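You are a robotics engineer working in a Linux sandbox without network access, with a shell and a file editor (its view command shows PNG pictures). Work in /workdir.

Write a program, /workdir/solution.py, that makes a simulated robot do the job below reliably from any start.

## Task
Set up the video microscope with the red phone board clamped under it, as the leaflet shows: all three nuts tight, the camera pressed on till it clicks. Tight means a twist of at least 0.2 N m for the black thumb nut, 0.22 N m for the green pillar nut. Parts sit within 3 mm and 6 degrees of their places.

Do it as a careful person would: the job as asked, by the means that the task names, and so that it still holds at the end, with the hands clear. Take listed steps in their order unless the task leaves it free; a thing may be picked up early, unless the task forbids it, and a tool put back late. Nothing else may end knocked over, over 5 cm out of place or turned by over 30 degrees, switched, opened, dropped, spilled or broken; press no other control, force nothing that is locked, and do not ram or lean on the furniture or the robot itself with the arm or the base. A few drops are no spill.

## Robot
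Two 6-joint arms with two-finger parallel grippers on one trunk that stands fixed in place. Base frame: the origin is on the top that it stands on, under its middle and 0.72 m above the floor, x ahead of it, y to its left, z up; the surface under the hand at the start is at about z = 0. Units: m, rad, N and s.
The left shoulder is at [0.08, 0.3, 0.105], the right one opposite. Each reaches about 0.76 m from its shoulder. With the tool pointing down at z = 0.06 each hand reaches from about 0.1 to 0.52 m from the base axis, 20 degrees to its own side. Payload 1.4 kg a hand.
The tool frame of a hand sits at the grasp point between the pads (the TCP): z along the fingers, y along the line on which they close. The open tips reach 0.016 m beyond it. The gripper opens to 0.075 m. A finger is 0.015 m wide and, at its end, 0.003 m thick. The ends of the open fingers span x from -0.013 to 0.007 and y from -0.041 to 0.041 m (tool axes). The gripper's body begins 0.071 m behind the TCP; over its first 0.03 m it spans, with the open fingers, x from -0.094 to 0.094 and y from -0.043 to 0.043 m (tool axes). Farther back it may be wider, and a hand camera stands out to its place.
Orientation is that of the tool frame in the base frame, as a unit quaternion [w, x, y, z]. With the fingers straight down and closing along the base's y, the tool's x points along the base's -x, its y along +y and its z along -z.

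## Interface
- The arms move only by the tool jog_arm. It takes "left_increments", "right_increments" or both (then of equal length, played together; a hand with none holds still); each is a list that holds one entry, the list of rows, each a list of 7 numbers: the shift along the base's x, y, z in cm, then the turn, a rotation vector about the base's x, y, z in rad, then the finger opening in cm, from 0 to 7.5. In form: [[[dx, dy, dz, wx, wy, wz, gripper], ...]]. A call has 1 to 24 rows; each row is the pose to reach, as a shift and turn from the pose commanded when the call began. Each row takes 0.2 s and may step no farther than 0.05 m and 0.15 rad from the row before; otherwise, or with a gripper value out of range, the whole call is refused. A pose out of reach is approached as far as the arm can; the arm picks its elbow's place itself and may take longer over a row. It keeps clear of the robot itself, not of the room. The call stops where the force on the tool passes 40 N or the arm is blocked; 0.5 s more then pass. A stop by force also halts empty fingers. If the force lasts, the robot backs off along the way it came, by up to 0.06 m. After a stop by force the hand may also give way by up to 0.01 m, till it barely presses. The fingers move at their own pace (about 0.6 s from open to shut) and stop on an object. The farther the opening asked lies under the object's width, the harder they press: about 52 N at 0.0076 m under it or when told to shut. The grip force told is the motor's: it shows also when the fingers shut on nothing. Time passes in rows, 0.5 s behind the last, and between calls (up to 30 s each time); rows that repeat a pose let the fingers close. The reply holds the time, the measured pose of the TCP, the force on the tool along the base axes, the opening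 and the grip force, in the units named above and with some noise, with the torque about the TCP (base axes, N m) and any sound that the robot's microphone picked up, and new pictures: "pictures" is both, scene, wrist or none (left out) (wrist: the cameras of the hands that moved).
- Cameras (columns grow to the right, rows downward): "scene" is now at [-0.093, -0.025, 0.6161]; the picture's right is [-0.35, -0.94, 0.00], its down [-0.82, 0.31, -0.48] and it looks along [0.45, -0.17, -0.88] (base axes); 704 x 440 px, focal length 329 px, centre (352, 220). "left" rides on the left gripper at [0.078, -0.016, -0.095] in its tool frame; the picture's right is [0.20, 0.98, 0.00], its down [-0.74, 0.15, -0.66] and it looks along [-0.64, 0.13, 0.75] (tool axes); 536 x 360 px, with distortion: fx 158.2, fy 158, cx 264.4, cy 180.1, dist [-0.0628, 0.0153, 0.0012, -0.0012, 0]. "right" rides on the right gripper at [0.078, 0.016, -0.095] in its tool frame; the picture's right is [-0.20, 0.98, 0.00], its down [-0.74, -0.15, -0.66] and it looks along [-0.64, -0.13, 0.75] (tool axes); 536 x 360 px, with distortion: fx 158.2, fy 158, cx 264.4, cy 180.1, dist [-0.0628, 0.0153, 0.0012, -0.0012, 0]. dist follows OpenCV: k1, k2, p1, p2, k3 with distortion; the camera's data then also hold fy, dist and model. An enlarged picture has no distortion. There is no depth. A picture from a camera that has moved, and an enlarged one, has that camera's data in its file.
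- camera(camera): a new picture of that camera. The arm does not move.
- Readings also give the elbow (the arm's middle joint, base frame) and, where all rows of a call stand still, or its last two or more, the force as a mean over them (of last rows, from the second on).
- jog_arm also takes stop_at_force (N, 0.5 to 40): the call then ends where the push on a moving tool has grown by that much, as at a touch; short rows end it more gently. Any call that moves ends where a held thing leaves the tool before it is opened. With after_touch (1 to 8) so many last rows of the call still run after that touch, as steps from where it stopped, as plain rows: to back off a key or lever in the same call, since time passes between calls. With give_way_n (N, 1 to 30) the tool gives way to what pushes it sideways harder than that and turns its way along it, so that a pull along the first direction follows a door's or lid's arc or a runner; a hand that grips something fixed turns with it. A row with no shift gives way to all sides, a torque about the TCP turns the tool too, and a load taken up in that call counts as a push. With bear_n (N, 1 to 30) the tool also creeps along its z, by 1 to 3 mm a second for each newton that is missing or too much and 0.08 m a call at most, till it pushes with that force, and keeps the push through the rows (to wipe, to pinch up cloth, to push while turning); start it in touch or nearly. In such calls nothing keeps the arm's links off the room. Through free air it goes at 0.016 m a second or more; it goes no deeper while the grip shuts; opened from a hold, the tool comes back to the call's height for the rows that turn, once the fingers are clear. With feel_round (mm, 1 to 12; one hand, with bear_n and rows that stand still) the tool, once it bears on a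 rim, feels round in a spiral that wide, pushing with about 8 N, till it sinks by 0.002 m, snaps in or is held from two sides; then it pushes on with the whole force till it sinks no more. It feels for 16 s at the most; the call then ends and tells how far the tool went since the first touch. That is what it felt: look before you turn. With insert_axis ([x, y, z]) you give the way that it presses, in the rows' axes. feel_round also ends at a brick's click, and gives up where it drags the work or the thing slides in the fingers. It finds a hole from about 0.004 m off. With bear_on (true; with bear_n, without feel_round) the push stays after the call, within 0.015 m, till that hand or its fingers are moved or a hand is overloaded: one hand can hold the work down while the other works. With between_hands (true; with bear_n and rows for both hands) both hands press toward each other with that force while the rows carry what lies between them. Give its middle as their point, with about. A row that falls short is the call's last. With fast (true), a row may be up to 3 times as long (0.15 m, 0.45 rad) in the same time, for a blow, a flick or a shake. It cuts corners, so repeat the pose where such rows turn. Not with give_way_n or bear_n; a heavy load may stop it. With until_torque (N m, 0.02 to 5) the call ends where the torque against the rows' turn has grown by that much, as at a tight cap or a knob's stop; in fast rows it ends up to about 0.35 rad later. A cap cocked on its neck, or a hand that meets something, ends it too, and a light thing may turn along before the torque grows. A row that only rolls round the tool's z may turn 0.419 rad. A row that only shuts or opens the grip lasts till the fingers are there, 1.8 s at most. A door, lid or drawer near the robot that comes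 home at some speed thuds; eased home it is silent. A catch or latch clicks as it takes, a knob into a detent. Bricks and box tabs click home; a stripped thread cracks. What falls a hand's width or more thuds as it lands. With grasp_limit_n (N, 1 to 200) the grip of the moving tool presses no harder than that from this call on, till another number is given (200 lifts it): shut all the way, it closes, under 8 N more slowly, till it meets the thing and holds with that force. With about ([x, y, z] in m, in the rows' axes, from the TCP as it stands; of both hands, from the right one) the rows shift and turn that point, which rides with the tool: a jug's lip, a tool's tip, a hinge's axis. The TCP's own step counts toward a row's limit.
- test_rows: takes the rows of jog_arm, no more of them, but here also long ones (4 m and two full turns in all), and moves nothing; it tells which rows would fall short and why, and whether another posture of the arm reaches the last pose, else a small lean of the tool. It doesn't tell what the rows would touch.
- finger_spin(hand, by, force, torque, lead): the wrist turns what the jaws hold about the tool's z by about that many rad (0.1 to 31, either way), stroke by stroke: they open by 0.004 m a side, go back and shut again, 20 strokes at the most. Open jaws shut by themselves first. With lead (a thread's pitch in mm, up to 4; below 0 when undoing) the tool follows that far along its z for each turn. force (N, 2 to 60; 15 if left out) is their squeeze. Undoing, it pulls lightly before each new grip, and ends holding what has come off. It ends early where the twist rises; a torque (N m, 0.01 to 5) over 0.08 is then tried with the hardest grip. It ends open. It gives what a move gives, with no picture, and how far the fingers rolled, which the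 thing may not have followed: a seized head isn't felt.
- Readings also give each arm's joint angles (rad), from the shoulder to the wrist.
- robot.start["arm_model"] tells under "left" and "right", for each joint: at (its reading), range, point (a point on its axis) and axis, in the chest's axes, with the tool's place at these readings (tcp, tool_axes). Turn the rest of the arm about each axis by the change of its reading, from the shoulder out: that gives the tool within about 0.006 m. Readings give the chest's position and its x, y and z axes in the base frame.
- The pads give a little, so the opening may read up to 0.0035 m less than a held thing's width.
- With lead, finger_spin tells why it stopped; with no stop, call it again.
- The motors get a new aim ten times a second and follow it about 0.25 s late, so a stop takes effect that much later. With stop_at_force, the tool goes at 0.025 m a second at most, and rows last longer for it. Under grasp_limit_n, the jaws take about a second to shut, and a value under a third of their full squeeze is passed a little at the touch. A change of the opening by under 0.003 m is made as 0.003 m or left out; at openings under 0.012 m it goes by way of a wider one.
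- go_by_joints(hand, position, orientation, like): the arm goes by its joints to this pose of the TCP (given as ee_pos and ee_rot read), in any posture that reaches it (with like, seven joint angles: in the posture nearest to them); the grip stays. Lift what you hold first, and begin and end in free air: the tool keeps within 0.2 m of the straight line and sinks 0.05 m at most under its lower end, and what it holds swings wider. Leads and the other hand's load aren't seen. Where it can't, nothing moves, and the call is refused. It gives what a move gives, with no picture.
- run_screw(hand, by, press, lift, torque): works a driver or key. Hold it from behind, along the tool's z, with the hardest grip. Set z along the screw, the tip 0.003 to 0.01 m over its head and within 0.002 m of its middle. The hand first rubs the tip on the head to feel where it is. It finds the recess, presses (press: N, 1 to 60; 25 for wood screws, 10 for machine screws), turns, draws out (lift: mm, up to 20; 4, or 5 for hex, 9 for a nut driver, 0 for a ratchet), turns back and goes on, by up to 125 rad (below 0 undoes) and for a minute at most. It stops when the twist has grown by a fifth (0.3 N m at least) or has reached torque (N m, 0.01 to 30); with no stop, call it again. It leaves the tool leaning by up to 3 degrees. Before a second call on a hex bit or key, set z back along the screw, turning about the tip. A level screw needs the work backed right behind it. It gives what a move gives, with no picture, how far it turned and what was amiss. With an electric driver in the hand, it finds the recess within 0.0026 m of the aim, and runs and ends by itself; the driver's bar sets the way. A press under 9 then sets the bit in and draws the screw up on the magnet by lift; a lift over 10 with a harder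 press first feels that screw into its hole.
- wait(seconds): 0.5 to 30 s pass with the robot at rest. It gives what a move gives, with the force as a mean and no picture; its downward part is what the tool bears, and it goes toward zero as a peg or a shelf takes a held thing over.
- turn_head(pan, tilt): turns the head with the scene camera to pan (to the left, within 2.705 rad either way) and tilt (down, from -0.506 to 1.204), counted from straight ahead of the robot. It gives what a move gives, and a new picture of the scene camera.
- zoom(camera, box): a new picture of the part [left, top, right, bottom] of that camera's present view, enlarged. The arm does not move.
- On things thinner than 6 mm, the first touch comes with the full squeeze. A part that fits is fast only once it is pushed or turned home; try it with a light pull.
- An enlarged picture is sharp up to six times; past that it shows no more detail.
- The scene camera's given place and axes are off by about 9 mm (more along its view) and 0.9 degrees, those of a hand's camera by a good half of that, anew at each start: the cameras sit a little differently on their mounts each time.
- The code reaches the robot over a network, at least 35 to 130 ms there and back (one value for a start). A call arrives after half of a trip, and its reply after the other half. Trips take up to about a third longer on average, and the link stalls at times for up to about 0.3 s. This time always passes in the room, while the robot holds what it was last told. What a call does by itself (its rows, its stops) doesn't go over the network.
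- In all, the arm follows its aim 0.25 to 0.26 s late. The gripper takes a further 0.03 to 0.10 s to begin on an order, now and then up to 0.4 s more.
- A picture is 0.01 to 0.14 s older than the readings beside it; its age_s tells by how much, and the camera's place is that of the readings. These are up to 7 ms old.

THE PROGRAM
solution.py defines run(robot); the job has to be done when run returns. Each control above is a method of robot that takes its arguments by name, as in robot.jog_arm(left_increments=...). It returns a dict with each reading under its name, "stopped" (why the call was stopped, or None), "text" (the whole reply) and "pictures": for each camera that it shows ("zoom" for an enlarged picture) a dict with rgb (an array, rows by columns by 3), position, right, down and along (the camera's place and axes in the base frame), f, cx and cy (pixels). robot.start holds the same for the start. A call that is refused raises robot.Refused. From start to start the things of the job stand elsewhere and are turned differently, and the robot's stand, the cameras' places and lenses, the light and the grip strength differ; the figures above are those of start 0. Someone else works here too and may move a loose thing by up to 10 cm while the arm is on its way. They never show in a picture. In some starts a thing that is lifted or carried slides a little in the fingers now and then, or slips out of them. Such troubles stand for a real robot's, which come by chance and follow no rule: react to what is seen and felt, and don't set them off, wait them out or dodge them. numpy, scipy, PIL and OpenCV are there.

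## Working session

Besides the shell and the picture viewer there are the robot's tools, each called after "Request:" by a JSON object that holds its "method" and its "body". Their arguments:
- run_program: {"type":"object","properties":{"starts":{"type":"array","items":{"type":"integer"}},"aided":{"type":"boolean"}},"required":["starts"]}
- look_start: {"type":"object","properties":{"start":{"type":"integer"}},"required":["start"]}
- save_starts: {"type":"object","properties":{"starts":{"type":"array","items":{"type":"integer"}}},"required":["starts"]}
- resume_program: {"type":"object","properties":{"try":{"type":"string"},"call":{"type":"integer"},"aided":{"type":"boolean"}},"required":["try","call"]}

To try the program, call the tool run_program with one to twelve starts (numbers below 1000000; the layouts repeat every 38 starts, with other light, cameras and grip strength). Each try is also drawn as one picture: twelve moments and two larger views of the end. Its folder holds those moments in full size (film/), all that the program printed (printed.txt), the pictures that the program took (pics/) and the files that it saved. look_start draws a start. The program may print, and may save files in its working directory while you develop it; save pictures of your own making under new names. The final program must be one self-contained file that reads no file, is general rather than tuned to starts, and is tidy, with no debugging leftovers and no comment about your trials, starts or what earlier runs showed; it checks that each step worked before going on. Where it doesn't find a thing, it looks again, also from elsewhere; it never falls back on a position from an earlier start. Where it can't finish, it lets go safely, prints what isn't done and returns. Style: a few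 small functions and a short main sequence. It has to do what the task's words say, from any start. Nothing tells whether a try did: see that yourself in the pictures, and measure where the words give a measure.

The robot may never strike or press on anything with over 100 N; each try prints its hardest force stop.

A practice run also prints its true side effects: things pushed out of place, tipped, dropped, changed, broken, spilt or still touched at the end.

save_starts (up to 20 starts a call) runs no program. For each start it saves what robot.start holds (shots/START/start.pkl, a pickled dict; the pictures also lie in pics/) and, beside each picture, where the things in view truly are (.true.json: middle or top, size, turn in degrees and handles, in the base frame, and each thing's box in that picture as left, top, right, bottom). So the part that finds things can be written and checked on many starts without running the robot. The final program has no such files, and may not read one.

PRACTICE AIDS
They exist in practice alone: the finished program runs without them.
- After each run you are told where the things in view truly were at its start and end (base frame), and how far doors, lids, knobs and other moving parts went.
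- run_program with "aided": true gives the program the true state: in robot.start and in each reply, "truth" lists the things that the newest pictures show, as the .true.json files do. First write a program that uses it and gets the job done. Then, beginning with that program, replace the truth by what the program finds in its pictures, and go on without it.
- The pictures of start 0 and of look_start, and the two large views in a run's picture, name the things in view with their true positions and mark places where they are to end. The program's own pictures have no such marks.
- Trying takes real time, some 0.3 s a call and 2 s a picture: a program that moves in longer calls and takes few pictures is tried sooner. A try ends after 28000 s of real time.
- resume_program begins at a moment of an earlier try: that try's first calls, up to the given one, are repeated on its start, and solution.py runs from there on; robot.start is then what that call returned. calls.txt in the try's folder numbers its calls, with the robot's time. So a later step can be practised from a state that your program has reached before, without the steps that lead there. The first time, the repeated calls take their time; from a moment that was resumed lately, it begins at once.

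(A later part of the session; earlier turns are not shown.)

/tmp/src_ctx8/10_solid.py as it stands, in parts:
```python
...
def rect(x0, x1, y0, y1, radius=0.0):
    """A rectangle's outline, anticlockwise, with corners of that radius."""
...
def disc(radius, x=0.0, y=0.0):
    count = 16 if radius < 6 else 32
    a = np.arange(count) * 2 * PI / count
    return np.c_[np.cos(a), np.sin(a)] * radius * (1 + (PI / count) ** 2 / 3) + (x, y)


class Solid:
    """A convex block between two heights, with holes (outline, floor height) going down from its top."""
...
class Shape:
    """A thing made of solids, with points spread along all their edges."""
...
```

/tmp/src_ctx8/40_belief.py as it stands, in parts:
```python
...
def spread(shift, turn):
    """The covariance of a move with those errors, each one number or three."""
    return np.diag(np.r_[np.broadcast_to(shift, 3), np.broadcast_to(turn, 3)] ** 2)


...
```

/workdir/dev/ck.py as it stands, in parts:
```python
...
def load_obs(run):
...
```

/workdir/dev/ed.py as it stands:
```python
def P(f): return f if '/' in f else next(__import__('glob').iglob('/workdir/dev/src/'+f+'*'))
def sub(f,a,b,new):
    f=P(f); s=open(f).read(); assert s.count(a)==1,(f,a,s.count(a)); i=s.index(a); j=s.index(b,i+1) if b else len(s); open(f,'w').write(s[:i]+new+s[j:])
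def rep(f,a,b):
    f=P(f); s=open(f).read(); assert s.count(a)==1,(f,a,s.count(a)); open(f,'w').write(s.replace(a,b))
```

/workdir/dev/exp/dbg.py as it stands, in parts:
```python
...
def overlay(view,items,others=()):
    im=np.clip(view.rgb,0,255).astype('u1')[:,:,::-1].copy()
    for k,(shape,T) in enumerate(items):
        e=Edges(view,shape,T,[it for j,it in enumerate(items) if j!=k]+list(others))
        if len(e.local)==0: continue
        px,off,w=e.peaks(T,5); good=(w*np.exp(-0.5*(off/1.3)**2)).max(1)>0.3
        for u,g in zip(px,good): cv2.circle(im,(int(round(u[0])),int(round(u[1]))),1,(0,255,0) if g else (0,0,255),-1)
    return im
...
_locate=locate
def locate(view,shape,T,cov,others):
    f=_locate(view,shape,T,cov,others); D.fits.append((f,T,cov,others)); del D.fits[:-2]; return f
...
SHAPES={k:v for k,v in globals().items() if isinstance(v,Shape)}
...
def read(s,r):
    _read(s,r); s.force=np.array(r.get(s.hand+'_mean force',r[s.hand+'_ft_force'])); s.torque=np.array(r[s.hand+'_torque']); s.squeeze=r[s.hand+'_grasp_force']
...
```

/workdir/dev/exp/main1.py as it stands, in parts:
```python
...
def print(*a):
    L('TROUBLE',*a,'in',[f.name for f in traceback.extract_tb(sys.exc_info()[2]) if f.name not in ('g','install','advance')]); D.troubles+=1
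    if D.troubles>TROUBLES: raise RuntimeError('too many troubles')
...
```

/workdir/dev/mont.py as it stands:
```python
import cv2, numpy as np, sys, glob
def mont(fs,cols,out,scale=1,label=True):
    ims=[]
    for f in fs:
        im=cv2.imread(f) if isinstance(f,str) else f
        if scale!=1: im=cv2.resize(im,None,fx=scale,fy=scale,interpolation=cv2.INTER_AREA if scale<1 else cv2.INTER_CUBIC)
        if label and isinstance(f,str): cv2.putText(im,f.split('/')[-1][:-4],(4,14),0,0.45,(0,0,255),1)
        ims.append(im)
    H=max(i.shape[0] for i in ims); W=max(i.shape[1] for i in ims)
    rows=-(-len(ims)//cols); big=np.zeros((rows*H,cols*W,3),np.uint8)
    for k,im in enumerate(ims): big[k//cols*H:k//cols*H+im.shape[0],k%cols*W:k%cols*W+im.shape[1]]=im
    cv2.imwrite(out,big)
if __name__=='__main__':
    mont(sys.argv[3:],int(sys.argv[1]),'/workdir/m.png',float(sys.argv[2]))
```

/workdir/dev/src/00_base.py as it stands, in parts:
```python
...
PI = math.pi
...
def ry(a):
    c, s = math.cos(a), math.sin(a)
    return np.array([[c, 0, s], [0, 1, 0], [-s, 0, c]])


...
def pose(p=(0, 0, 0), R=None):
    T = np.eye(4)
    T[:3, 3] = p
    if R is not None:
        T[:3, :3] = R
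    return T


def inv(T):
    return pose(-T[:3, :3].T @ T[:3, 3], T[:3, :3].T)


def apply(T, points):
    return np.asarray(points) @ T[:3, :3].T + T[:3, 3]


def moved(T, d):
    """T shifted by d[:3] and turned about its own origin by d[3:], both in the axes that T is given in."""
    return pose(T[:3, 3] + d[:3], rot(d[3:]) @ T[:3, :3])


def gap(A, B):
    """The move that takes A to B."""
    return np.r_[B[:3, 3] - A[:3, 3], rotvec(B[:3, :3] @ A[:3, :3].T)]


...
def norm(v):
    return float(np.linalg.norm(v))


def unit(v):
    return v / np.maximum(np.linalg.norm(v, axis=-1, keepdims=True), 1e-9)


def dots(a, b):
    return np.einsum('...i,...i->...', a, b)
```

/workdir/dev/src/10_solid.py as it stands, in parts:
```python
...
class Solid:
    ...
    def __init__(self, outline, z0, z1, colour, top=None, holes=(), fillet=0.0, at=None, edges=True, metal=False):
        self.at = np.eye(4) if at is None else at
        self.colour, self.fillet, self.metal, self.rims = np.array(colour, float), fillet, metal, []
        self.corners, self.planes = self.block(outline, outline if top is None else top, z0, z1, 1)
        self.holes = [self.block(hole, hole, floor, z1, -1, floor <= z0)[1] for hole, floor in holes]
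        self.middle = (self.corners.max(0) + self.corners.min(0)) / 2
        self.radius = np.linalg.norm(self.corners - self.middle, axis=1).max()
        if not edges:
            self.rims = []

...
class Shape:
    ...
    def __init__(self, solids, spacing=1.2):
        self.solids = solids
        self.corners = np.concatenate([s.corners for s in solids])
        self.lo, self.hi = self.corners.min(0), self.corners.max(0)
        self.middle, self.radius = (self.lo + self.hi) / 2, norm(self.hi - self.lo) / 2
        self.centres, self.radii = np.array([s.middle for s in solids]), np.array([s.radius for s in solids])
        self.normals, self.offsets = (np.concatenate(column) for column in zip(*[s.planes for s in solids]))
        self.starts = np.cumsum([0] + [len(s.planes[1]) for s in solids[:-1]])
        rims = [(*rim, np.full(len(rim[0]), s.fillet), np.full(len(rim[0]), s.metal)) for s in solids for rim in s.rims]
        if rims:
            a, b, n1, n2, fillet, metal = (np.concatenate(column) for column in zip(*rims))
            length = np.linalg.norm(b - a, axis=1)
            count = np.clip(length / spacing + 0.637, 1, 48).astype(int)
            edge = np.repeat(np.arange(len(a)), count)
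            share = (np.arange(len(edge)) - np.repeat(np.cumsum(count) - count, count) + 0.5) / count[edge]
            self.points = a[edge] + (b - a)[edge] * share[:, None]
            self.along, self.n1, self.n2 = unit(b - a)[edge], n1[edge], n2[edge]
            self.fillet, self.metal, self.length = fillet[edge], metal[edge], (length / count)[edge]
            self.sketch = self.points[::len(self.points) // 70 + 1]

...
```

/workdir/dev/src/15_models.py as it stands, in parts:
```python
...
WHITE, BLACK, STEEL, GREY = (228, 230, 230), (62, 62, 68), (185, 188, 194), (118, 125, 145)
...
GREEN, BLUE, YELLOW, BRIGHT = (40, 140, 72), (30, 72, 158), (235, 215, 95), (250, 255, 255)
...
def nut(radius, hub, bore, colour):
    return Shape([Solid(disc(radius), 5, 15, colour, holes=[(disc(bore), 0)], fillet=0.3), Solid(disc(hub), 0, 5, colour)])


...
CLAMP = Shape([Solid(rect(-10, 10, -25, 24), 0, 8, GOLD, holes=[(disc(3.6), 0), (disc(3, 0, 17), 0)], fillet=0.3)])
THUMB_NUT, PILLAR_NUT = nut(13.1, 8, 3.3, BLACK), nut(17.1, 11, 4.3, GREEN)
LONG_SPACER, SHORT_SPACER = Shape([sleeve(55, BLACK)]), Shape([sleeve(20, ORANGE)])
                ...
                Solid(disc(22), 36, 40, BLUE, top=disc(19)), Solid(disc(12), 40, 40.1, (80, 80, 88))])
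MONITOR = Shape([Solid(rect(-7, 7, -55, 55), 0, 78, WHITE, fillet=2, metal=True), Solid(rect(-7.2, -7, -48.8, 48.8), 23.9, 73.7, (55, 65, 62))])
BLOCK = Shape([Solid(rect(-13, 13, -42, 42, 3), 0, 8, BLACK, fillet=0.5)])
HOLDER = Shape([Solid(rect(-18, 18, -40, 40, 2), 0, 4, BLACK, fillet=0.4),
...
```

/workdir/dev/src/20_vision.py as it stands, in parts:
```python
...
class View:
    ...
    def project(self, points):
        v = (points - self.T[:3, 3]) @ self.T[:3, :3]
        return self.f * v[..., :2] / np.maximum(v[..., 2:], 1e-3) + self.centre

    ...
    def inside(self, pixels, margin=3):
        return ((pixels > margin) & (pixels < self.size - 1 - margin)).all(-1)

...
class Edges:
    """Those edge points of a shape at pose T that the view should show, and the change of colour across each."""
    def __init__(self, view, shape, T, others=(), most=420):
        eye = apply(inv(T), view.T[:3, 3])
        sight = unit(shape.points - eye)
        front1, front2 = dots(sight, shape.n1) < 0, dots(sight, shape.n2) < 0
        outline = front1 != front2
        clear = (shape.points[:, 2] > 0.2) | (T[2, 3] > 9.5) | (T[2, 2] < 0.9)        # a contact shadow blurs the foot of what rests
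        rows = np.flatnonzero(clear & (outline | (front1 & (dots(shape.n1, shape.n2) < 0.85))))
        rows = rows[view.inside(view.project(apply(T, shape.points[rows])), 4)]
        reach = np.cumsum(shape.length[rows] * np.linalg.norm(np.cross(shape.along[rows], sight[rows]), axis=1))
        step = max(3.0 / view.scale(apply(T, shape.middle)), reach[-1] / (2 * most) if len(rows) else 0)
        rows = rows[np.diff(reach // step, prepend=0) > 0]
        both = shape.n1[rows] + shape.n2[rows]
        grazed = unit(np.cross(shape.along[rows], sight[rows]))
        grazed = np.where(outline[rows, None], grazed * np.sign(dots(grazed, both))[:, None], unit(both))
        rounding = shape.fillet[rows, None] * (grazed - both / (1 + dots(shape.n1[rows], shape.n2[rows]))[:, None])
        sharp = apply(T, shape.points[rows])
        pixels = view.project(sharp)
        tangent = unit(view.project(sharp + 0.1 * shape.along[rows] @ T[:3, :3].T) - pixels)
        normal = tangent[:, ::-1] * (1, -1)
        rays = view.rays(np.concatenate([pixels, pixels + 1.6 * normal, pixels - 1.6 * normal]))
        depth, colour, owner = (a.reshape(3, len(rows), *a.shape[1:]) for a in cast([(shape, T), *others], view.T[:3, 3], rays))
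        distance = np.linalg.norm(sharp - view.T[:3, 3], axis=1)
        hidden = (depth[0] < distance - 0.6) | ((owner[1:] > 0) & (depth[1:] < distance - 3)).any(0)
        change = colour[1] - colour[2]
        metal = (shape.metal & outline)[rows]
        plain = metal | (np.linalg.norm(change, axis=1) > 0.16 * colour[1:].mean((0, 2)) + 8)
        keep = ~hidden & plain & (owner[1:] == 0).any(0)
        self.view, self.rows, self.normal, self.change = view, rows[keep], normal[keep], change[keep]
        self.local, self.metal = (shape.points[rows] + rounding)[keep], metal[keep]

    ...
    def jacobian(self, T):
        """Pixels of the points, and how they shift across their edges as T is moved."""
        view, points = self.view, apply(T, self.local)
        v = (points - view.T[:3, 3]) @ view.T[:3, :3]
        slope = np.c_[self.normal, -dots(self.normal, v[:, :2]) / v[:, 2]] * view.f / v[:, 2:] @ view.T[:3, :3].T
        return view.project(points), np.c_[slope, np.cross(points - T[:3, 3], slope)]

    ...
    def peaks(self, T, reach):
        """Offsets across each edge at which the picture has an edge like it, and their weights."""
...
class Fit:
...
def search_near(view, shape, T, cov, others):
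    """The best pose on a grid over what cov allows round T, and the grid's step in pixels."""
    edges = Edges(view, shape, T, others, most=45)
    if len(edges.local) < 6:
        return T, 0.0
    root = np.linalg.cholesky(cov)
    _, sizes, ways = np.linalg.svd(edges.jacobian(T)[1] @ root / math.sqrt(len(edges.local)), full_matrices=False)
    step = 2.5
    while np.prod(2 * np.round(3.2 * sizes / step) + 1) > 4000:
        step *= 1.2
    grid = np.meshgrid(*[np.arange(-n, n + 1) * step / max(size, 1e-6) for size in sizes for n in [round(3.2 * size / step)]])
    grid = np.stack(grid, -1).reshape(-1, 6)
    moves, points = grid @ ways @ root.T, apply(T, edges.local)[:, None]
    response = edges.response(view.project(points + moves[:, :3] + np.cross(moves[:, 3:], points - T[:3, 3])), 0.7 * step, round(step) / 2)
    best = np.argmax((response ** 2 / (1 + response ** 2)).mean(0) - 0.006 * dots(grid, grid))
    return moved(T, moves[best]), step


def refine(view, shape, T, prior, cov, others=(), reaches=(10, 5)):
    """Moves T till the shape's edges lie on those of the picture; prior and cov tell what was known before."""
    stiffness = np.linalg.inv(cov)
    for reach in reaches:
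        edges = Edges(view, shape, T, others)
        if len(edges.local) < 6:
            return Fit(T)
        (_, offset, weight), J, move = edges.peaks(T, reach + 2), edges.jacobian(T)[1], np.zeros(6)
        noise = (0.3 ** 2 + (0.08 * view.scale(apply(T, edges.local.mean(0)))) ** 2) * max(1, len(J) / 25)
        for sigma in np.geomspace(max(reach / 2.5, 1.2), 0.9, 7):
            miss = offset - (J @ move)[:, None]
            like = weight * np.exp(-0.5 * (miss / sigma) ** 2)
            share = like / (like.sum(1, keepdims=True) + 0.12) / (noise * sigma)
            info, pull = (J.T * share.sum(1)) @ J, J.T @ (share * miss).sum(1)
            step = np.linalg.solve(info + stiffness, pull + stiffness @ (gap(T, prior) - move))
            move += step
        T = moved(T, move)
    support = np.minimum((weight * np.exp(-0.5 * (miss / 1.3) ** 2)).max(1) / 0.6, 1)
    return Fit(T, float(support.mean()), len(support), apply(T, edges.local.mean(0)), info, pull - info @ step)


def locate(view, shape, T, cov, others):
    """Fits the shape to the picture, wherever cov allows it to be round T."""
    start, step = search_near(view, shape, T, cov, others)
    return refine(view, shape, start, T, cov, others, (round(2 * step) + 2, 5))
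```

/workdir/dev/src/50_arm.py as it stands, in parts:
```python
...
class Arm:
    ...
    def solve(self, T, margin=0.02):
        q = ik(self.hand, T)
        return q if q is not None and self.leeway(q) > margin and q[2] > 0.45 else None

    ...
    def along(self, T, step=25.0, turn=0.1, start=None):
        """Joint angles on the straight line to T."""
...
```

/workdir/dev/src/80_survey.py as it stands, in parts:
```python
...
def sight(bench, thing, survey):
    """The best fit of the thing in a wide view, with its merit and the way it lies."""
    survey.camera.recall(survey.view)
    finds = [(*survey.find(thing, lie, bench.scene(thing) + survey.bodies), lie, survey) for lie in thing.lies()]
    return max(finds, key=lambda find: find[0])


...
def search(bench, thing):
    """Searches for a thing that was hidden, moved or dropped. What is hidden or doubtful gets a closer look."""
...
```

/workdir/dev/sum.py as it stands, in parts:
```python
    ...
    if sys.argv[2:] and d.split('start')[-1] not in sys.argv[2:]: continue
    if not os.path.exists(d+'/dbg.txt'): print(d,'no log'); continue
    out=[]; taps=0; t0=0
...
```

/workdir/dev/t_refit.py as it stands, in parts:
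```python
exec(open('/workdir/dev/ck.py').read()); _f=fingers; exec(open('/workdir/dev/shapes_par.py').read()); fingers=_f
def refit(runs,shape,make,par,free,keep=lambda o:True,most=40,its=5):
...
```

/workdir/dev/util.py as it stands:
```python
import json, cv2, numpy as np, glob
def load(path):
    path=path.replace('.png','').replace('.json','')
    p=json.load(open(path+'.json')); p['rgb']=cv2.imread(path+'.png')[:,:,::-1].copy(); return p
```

View /workdir/m.png

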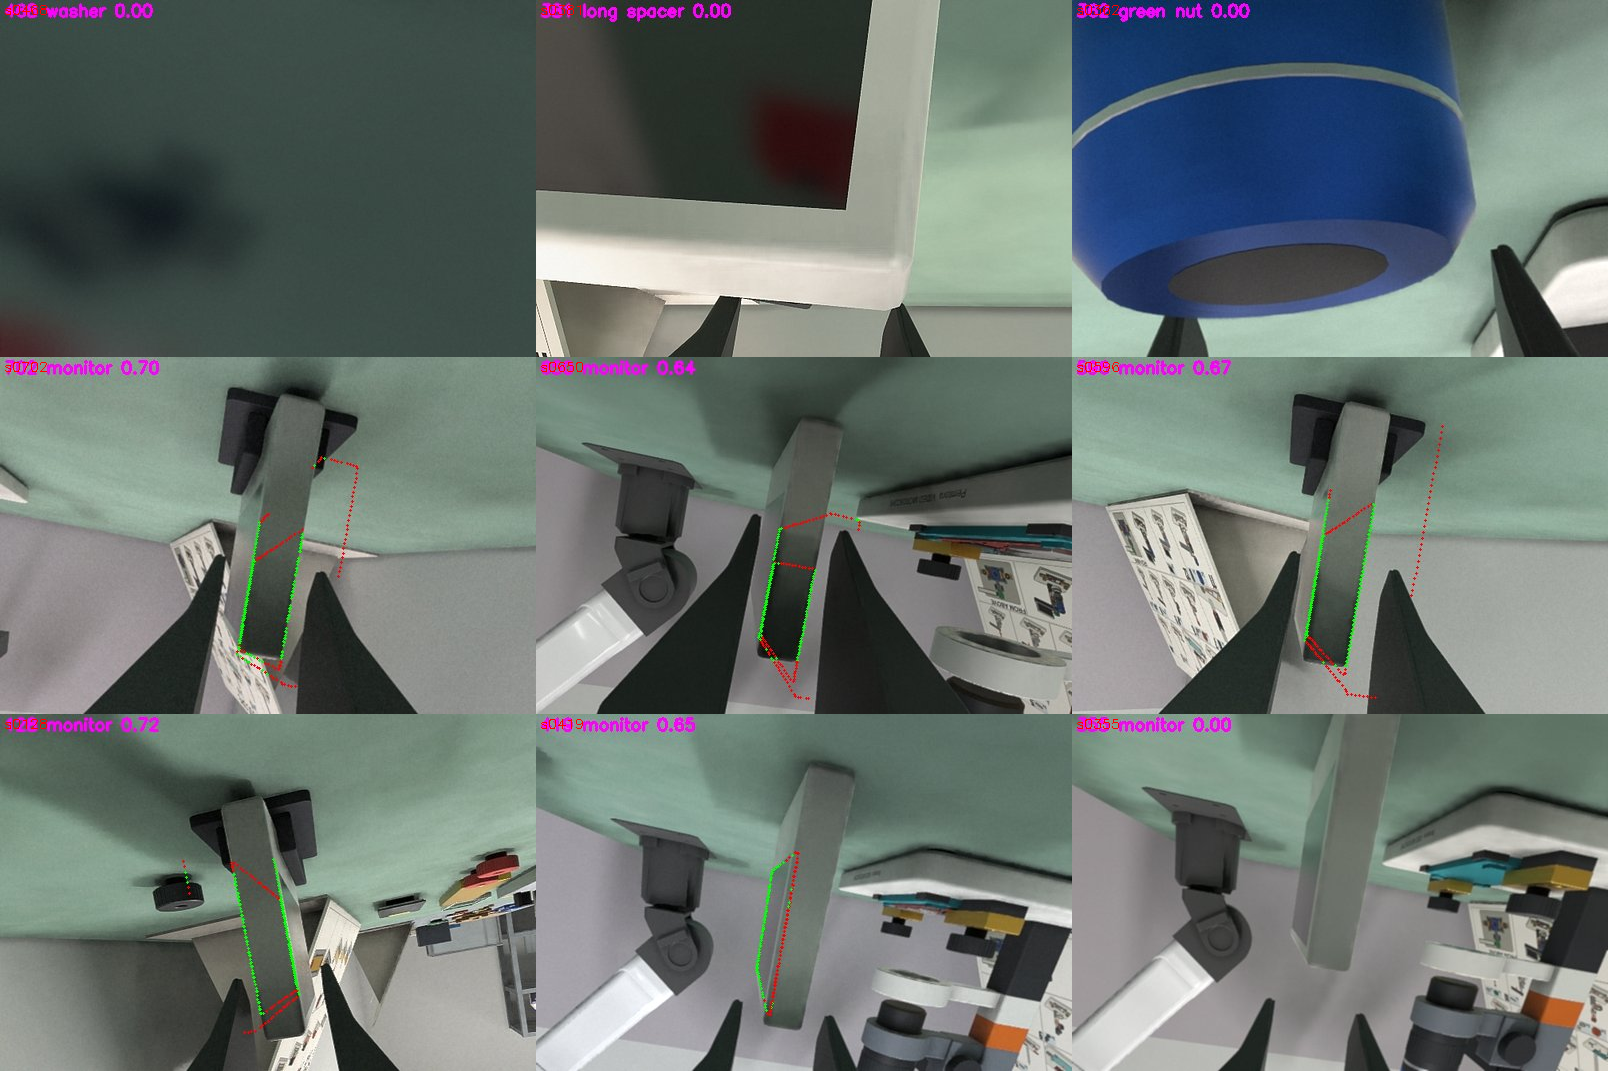

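```bash
cd /workdir; rm -rf /tmp/src_ctx10; cp -r dev/src /tmp/src_ctx10; cat dev/lib.py | head -20; cat > /tmp/e.py <<'E'
exec(open('/workdir/dev/ed.py').read())
rep('15',"""Solid(disc(radius), 5, 15, colour, holes=[(disc(bore), 0)], fillet=0.3), Solid(disc(hub), 0, 5, colour)])""",
"""Solid(disc(radius), 5, 15, colour, holes=[(disc(bore), 0)], fillet=0.6), Solid(disc(hub), 0, 5, colour, fillet=0.4)])""")
rep('15',"nut(13.1, 8, 3.3, BLACK), nut(17.1, 11, 4.3, GREEN)","nut(13.1, 6, 3.3, BLACK), nut(17.1, 7.7, 4.3, GREEN)")
rep('15',"""MONITOR = Shape([Solid(rect(-7, 7, -55, 55), 0, 78, WHITE, fillet=2, metal=True), Solid(rect(-7.2, -7, -48.8, 48.8), 23.9, 73.7, (55, 65, 62))])""",
"""MONITOR = Shape([Solid(rect(-7, 7, -55, 55), 0, 78, WHITE, fillet=2, metal=True),
                 Solid(rect(23.9, 73.7, -48.8, 48.8), 7, 7.2, (55, 65, 62), at=pose(R=ry(-PI / 2)))])""")
rep('10',"""        self.colour, self.fillet, self.metal, self.rims = np.array(colour, float), fillet, metal, []
""","""        self.colour, self.fillet, self.metal, self.rims = np.array(colour, float), fillet, metal, []
        self.decal = self.at[:3, 2] * (z1 - z0 < 0.3)
""")
rep('10',"""        rims = [(*rim, np.full(len(rim[0]), s.fillet), np.full(len(rim[0]), s.metal)) for s in solids for rim in s.rims]
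        if rims:
            a, b, n1, n2, fillet, metal = (""","""        rims = [(*rim, *(np.array([trait] * len(rim[0])) for trait in (s.fillet, s.metal, s.decal))) for s in solids for rim in s.rims]
        if rims:
            a, b, n1, n2, fillet, metal, decal = (""")
rep('10',"self.fillet, self.metal, self.length = fillet[edge], metal[edge], (length / count)[edge]","self.fillet, self.metal, self.decal, self.length = fillet[edge], metal[edge], decal[edge], (length / count)[edge]")
rep('20',"""        rows = np.flatnonzero(clear & (outline""","""        clear &= dots(sight + 0.35 * shape.decal, shape.decal) <= 0                  # and a decal mirrors when seen from far aside
        rows = np.flatnonzero(clear & (outline""")
rep('20',"""self.local, self.metal = (shape.points[rows] + rounding)[keep], metal[keep]""","""self.local, self.outward, self.metal = (shape.points[rows] + rounding)[keep], grazed[keep], metal[keep]""")
rep('20',"""how they shift across their edges as T is moved.""","""how they shift across their edges as T is moved and as the shape swells.""")
rep('20',"""np.c_[slope, np.cross(points - T[:3, 3], slope)]""","""np.c_[slope, np.cross(points - T[:3, 3], slope), dots(slope @ T[:3, :3], self.outward)]""")
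rep('20',"edges.jacobian(T)[1] @ root","edges.jacobian(T)[1][:, :6] @ root")
sub('20','def refine','def locate','''def refine(view, shape, T, prior, cov, others=(), reaches=(10, 5)):
    """Moves T till the shape's edges lie on those of the picture; prior and cov tell what was known before.

    The shape may swell or shrink a little, since blur and glare make things look larger or smaller.
    """
    stiffness, swell = np.pad(np.linalg.inv(cov), (0, 1)), 0.0
    for reach in reaches:
        edges = Edges(view, shape, T, others)
        if len(edges.local) < 6:
            return Fit(T)
        (_, offset, weight), J, move = edges.peaks(T, reach + 2), edges.jacobian(T)[1], np.r_[np.zeros(6), swell]
        scale = view.scale(apply(T, edges.local.mean(0)))
        noise, firmness = (0.3 ** 2 + (0.08 * scale) ** 2) * max(1, len(J) / 25), np.r_[np.zeros(6), 1 / (SWELL[0] ** 2 + (SWELL[1] / scale) ** 2)]
        for sigma in np.geomspace(max(reach / 2.5, 1.2), 0.9, 7):
            miss = offset - (J @ move)[:, None]
            like = weight * np.exp(-0.5 * (miss / sigma) ** 2)
            share = like / (like.sum(1, keepdims=True) + 0.12) / (noise * sigma)
            info, pull = (J.T * share.sum(1)) @ J + np.diag(firmness), J.T @ (share * miss).sum(1) - firmness * move
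            step = np.linalg.solve(info + stiffness, pull + stiffness @ (np.r_[gap(T, prior), 0] - move))
            move += step
        T, swell = moved(T, move[:6]), move[6]
    support = np.minimum((weight * np.exp(-0.5 * (miss / 1.3) ** 2)).max(1) / 0.6, 1)
    drop_swell = np.c_[np.eye(6), -info[:6, 6] / info[6, 6]]
    refine.swell=swell
    return Fit(T, float(support.mean()), len(support), apply(T, edges.local.mean(0)), drop_swell @ info[:, :6], drop_swell @ (pull - info @ step))


SWELL=(0.2,0.3)
''')
E
python3 /tmp/e.py; cat > dev/t_obs.py <<'E'
"""t_obs.py : loads stored fits with their priors"""
exec(open('/workdir/dev/ck.py').read())
import glob,re
def with_priors(run):
    mv={}
    for l in open(run+'/dbg.txt'):
        m=re.search(r'see#(\d+) .* sc (\S+) n (\d+) moved \(([^)]*)\)',l)
        if m: v=np.array(m[4].replace('|','').split(),float); v[3:]=np.radians(v[3:]); mv[int(m[1])]=(float(m[2]),int(m[3]),v)
    for o in load_obs(run):
        o['score'],o['count'],o['mv']=mv[o['n']]; o['prior']=moved(o['T'],-o['mv']); o['run']=run; yield o
E
cat > /tmp/a.py <<'E'
exec(open('/workdir/dev/t_obs.py').read())
from collections import defaultdict
R=defaultdict(list); rng=np.random.default_rng(0)
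for r in ['runs/041_start%d'%k for k in (0,8,9,15)]+['runs/040_start3','runs/040_start16']:
    for o in with_priors(r):
        if not isinstance(o['shape'],str) or (o['shape'] in('STAND','CRADLE','BOARD') and rng.random()>0.25): continue
        sh=SHAPES[o['shape']]; f=locate(o['view'],sh,o['prior'],o['cov'],o['others'])
        if f.count<12: continue
        w=unit(f.middle-o['view'].T[:3,3]); sd=math.sqrt(w@o['cov'][:3,:3]@w); near=norm(f.middle-o['view'].T[:3,3])<170
        R[o['shape'],'near' if near else 'far'].append((o['score'],f.score,refine.swell,o['mv'][:3]@w,gap(o['prior'],f.T)[:3]@w,sd))
for k in sorted(R):
    a=np.array(R[k]); print(f'{k[0][:8]:8} {k[1]:4} n{len(a):4} score {a[:,0].mean():.2f}->{a[:,1].mean():.2f} swell {np.median(a[:,2]):5.2f} sd {a[:,2].std():.2f} depth old {a[:,3].mean():5.1f} sd {a[:,3].std():.1f} new {a[:,4].mean():5.1f} sd {a[:,4].std():.1f} prior {np.sqrt((a[:,5]**2).mean()):.1f}')
E
time OMP_NUM_THREADS=1 python3 /tmp/a.py
```

```text
import glob, pickle, json, sys, os
sys.path.insert(0,'/workdir/dev')
for _f in sorted(glob.glob('/workdir/dev/src/*.py')): exec(compile(open(_f).read(),_f,'exec'))
from mont import mont
from util import load
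np.set_printoptions(precision=2,suppress=True,linewidth=170)
def overlay(view,items,others=(),up=1,gamma=1):
    im=np.clip(255*(np.clip(view.rgb,0,255)/255)**gamma,0,255).astype('u1')[:,:,::-1].copy()
    if up!=1: im=cv2.resize(im,None,fx=up,fy=up,interpolation=cv2.INTER_CUBIC)
    for k,(shape,T) in enumerate(items):
        e=Edges(view,shape,T,[it for j,it in enumerate(items) if j!=k]+list(others))
        if len(e.local)==0: continue
        px,off,w=e.peaks(T,5); good=(w*np.exp(-0.5*(off/1.3)**2)).max(1)>0.3
        for u,g in zip(px,good):
            u=(u+0.5)*up-0.5
            cv2.circle(im,(int(round(u[0])),int(round(u[1]))),0 if up==1 else 1,(0,255,0) if g else (0,0,255),-1)
    return im
def shift_search(view,shape,T,others=(),rng=40):
    e=Edges(view,shape,T,others,most=150); px,_=e.jacobian(T)
    g=np.arange(-rng,rng+1,2.0); S=np.stack(np.meshgrid(g,g),-1).reshape(-1,2)
BOARD    far  n  41 score 0.90->0.90 swell -0.09 sd 0.11 depth old   0.2 sd 1.4 new  -0.1 sd 1.1 prior 0.9
BOARD    near n  20 score 0.89->0.89 swell  0.01 sd 0.11 depth old  -0.3 sd 0.4 new  -0.3 sd 0.5 prior 0.8
BRACKET  far  n 103 score 0.81->0.82 swell -0.10 sd 0.24 depth old   0.3 sd 1.2 new   0.1 sd 1.0 prior 1.2
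BRACKET  near n  62 score 0.76->0.77 swell  0.07 sd 0.30 depth old   0.2 sd 1.5 new   0.2 sd 1.2 prior 1.1
CAMERA   far  n  28 score 0.78->0.78 swell -0.05 sd 0.05 depth old   0.2 sd 0.6 new   0.0 sd 0.5 prior 1.1
CAMERA   near n  36 score 0.77->0.76 swell -0.03 sd 0.02 depth old   0.6 sd 2.1 new   0.5 sd 2.1 prior 1.7
CLAMP    far  n 109 score 0.80->0.79 swell -0.06 sd 0.21 depth old   0.4 sd 1.4 new   0.2 sd 1.3 prior 1.1
CLAMP    near n 119 score 0.78->0.78 swell -0.05 sd 0.19 depth old  -0.0 sd 1.6 new  -0.0 sd 1.4 prior 1.2
CRADLE   far  n  40 score 0.89->0.90 swell  0.00 sd 0.08 depth old   0.1 sd 0.8 new   0.1 sd 0.7 prior 0.7
CRADLE   near n  33 score 0.89->0.89 swell  0.02 sd 0.10 depth old  -0.0 sd 1.1 new  -0.0 sd 1.1 prior 0.9
FOCUS_AR far  n 110 score 0.83->0.83 swell -0.04 sd 0.13 depth old   0.2 sd 0.6 new   0.1 sd 0.6 prior 0.8
FOCUS_AR near n  47 score 0.85->0.85 swell -0.06 sd 0.08 depth old   0.3 sd 1.2 new   0.2 sd 1.2 prior 1.0
LAMP     far  n  49 score 0.88->0.88 swell -0.01 sd 0.10 depth old  -0.0 sd 1.0 new   0.0 sd 1.2 prior 1.2
LAMP     near n  38 score 0.90->0.89 swell -0.01 sd 0.09 depth old   0.3 sd 0.9 new   0.4 sd 1.0 prior 1.1
LENS     far  n  58 score 0.89->0.90 swell -0.00 sd 0.14 depth old   0.4 sd 1.3 new   0.4 sd 1.3 prior 1.0
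LENS     near n  61 score 0.86->0.87 swell  0.01 sd 0.07 depth old   0.4 sd 0.8 new   0.4 sd 0.8 prior 1.3
LONG_SPA far  n  36 score 0.91->0.91 swell -0.05 sd 0.10 depth old   0.9 sd 5.6 new   0.7 sd 5.7 prior 2.5
LONG_SPA near n  64 score 0.95->0.95 swell -0.04 sd 0.13 depth old   0.2 sd 2.0 new   0.2 sd 1.8 prior 2.3
MONITOR  far  n  34 score 0.92->0.94 swell  0.12 sd 0.18 depth old  -0.3 sd 3.1 new   1.4 sd 4.8 prior 3.2
MONITOR  near n  56 score 0.81->0.82 swell -0.01 sd 0.33 depth old   1.3 sd 7.6 new  -0.6 sd 7.9 prior 4.3
PILLAR_N far  n  23 score 0.81->0.87 swell  0.06 sd 0.50 depth old   1.4 sd 4.4 new   0.5 sd 2.2 prior 1.4
PILLAR_N near n  36 score 0.77->0.85 swell  0.08 sd 0.29 depth old   0.4 sd 1.1 new   0.3 sd 1.4 prior 1.3
SHORT_SP far  n  21 score 0.90->0.89 swell -0.08 sd 0.10 depth old   1.1 sd 1.8 new   0.5 sd 1.3 prior 2.1
SHORT_SP near n  42 score 0.91->0.90 swell -0.00 sd 0.11 depth old   0.2 sd 2.6 new   0.1 sd 2.4 prior 1.4
STAND    far  n 195 score 0.91->0.91 swell -0.02 sd 0.16 depth old   0.0 sd 1.4 new  -0.1 sd 1.6 prior 1.4
STAND    near n  32 score 0.85->0.85 swell -0.03 sd 0.18 depth old  -0.3 sd 1.3 new  -0.1 sd 1.1 prior 1.2
THUMB_NU far  n  72 score 0.81->0.83 swell -0.02 sd 0.65 depth old   1.1 sd 3.9 new   0.0 sd 1.9 prior 1.8
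THUMB_NU near n 116 score 0.78->0.83 swell  0.04 sd 0.20 depth old   0.1 sd 2.1 new  -0.5 sd 2.2 prior 1.5
WASHER   far  n  38 score 0.82->0.83 swell -0.23 sd 0.16 depth old   0.8 sd 2.1 new  -0.4 sd 1.1 prior 1.8
WASHER   near n  55 score 0.72->0.74 swell -0.03 sd 0.25 depth old   0.4 sd 1.2 new   0.3 sd 1.7 prior 1.5
real	0m55.945s
user	0m55.329s
sys	0m1.031s
```

```bash
cd /workdir; cat > /tmp/a.py <<'E'
exec(open('/workdir/dev/t_obs.py').read())
ims=[]
for r,ns in (('041_start0',(702,704)),('041_start8',(650,)),('041_start9',(596,)),('041_start10',(750,)),('040_start2',(128,)),('040_start4',(419,)),('041_start15',(251,254))):
    for o in with_priors('runs/'+r):
        if o['n'] in ns and o['shape']=='MONITOR':
            f=locate(o['view'],MONITOR,o['prior'],o['cov'],o['others']); print(r,o['n'],o['score'],o['count'],o['mv'][:3],'->',round(f.score,2),f.count,gap(o['prior'],f.T)[:3])
            ims.append(overlay(o['view'],[(MONITOR,f.T)],o['others']))
mont(ims,3,'/workdir/m.png')
E
OMP_NUM_THREADS=1 python3 /tmp/a.py
```

```text
041_start0 702 0.7 254 [ 20.1 -15.    9.2] -> 0.62 111 [-7.87 33.54 24.09]
041_start0 704 0.53 226 [5.1 8.3 0.4] -> 0.16 114 [2.83 0.26 4.88]
041_start8 650 0.64 216 [ 20.  -44.3  29.9] -> 0.49 82 [-10.01  36.45 -16.02]
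041_start9 596 0.67 265 [ 4.3 15.9  4.9] -> 0.82 126 [ 23.1  -13.71   3.97]
041_start10 750 0.73 76 [ -9.6 -53.1   9.2] -> 0.29 73 [ -5.05  52.43 -21.39]
040_start2 128 0.72 222 [14.8  0.1 -0. ] -> 0.27 100 [ 2.3  17.11 -2.09]
040_start4 419 0.65 175 [ 1.9 10.8 -1.9] -> 0.9 126 [ 1.51  1.08 -2.31]
041_start15 254 0.47 98 [-4.6 -2.   3.1] -> 0.38 83 [-5.18 -1.26 -3.23]
```

View /workdir/m.png

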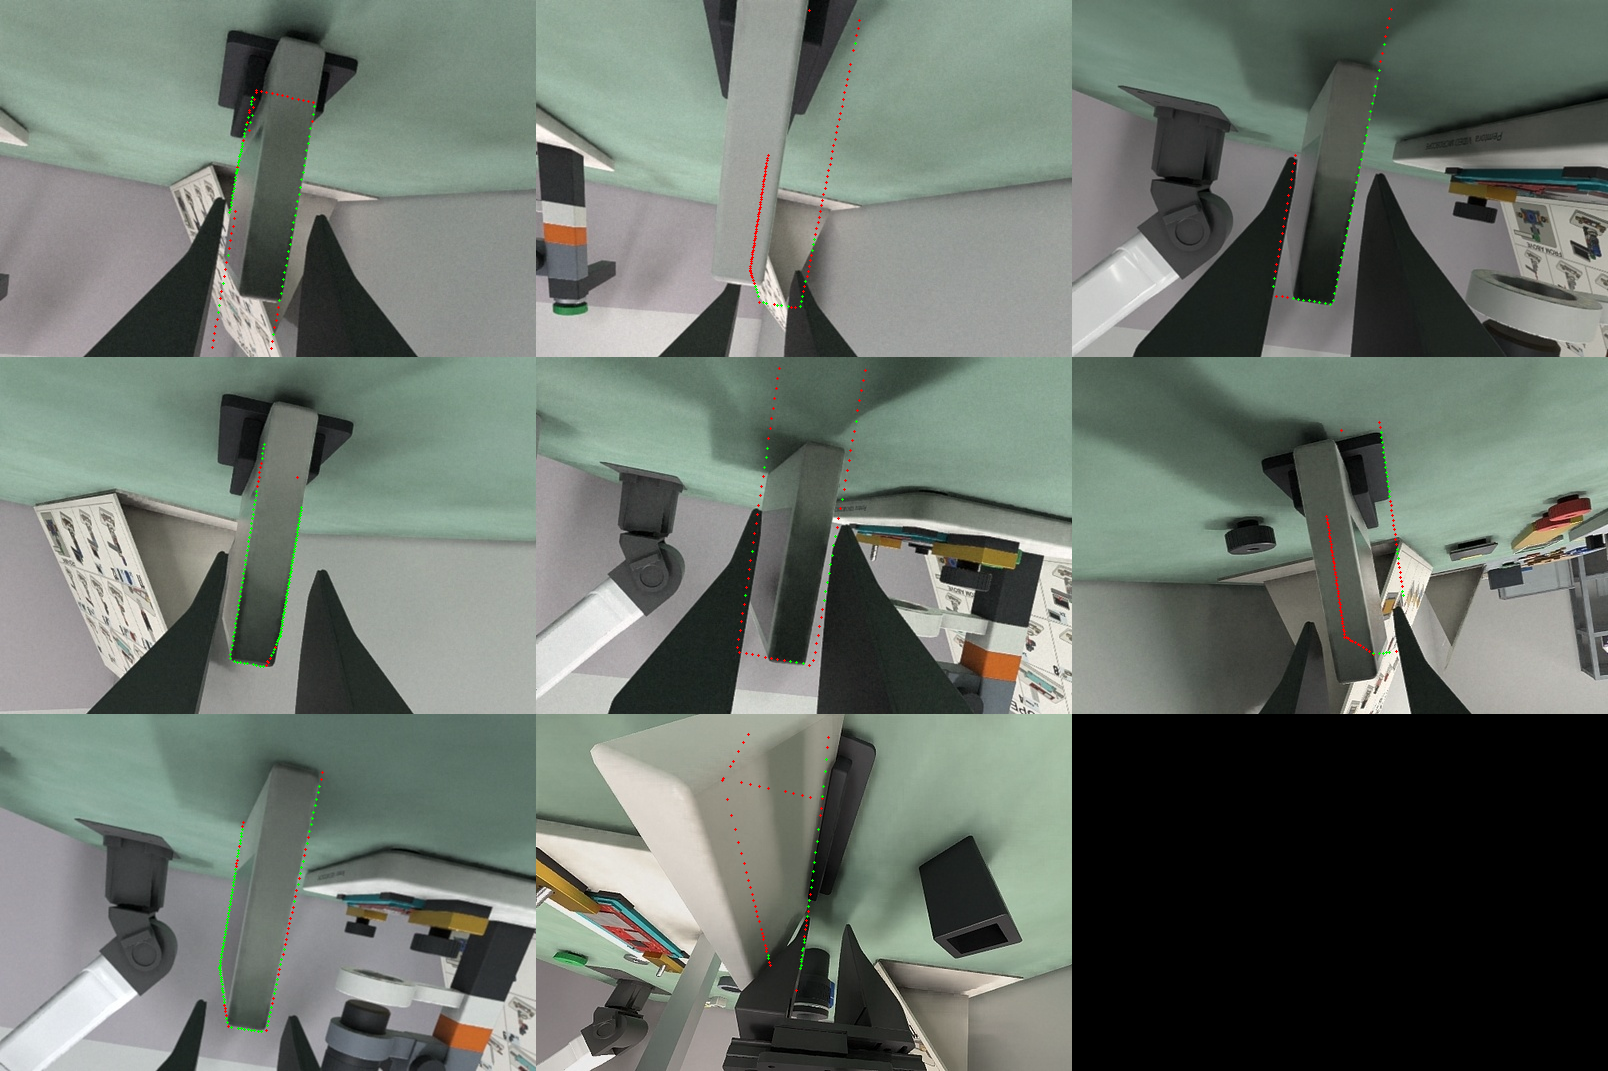

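```bash
cd /workdir; cat > /tmp/e.py <<'E'
exec(open('/workdir/dev/ed.py').read())
sub('20',"        rows = rows[view.inside(view.project(apply(T, shape.points[rows])), 4)]","        both = shape.n1","""        rows = rows[view.inside(view.project(apply(T, shape.points[rows])), 4)]
        seen = view.f * np.linalg.norm(np.cross(shape.along[rows], sight[rows]), axis=1) / np.linalg.norm(shape.points[rows] - eye, axis=1)
        reach = np.cumsum(shape.length[rows] * seen)
        rows = rows[np.diff(reach // max(3.0, reach.max(initial=0) / (2 * most)), prepend=0) > 0]
""")
rep('10',"np.clip(length / spacing + 0.637, 1, 48)","np.clip(length / spacing + 0.637, 1, 80)")
E
python3 /tmp/e.py; cat > /tmp/a.py <<'E'
exec(open('/workdir/dev/t_obs.py').read())
ims=[]
for r,ns in (('041_start0',(702,)),('041_start8',(650,)),('041_start9',(596,)),('041_start10',(750,)),('040_start2',(128,)),('040_start4',(419,))):
    for o in with_priors('runs/'+r):
        if o['n'] in ns and o['shape']=='MONITOR':
          for cov in (spread((3.5,3.5,2.5),(0.012,0.012,0.025)),spread((9,9,7),(0.03,0.03,0.03)),spread((14,14,7),(0.03,0.03,0.2))):
            f=locate(o['view'],MONITOR,o['prior'],cov,o['others']); print(r,o['n'],o['score'],o['count'],o['mv'][:3],'->',round(f.score,2),f.count,gap(o['prior'],f.T)[:3])
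            if cov[0,0]<20: ims.append(overlay(o['view'],[(MONITOR,f.T)],o['others']))
mont(ims,3,'/workdir/m.png')
E
OMP_NUM_THREADS=1 python3 /tmp/a.py
```

```text
041_start0 702 0.7 254 [ 20.1 -15.    9.2] -> 0.96 128 [ 2.21 -0.59 -5.45]
041_start0 702 0.7 254 [ 20.1 -15.    9.2] -> 0.97 128 [ 2.35 -1.08 -5.51]
041_start0 702 0.7 254 [ 20.1 -15.    9.2] -> 0.75 104 [-7.44 32.03 20.12]
041_start8 650 0.64 216 [ 20.  -44.3  29.9] -> 0.92 109 [-0.52 -5.37 -0.71]
041_start8 650 0.64 216 [ 20.  -44.3  29.9] -> 0.86 143 [  7.71 -19.87   4.74]
041_start8 650 0.64 216 [ 20.  -44.3  29.9] -> 0.48 105 [ -6.81  34.69 -14.93]
041_start9 596 0.67 265 [ 4.3 15.9  4.9] -> 0.95 108 [ 1.91  0.36 -1.57]
041_start9 596 0.67 265 [ 4.3 15.9  4.9] -> 0.88 150 [ 7.16 -7.18  0.28]
041_start9 596 0.67 265 [ 4.3 15.9  4.9] -> 0.38 126 [-0.79 13.14 -2.5 ]
041_start10 750 0.73 76 [ -9.6 -53.1   9.2] -> 0.91 110 [ 1.37 -6.65  0.79]
041_start10 750 0.73 76 [ -9.6 -53.1   9.2] -> 0.91 109 [  2.54 -12.6    2.24]
041_start10 750 0.73 76 [ -9.6 -53.1   9.2] -> 0.98 106 [  2.74 -13.58   2.41]
040_start2 128 0.72 222 [14.8  0.1 -0. ] -> 0.82 177 [ 1.93 -2.49  2.05]
040_start2 128 0.72 222 [14.8  0.1 -0. ] -> 0.77 118 [-10.76   3.52   1.02]
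040_start2 128 0.72 222 [14.8  0.1 -0. ] -> 0.5 153 [-8.46  8.68  8.03]
040_start4 419 0.65 175 [ 1.9 10.8 -1.9] -> 0.79 176 [ 1.4   2.73 -6.16]
040_start4 419 0.65 175 [ 1.9 10.8 -1.9] -> 0.93 138 [ 2.43 -6.38 -1.39]
040_start4 419 0.65 175 [ 1.9 10.8 -1.9] -> 0.39 146 [-25.09   9.96  14.14]
```

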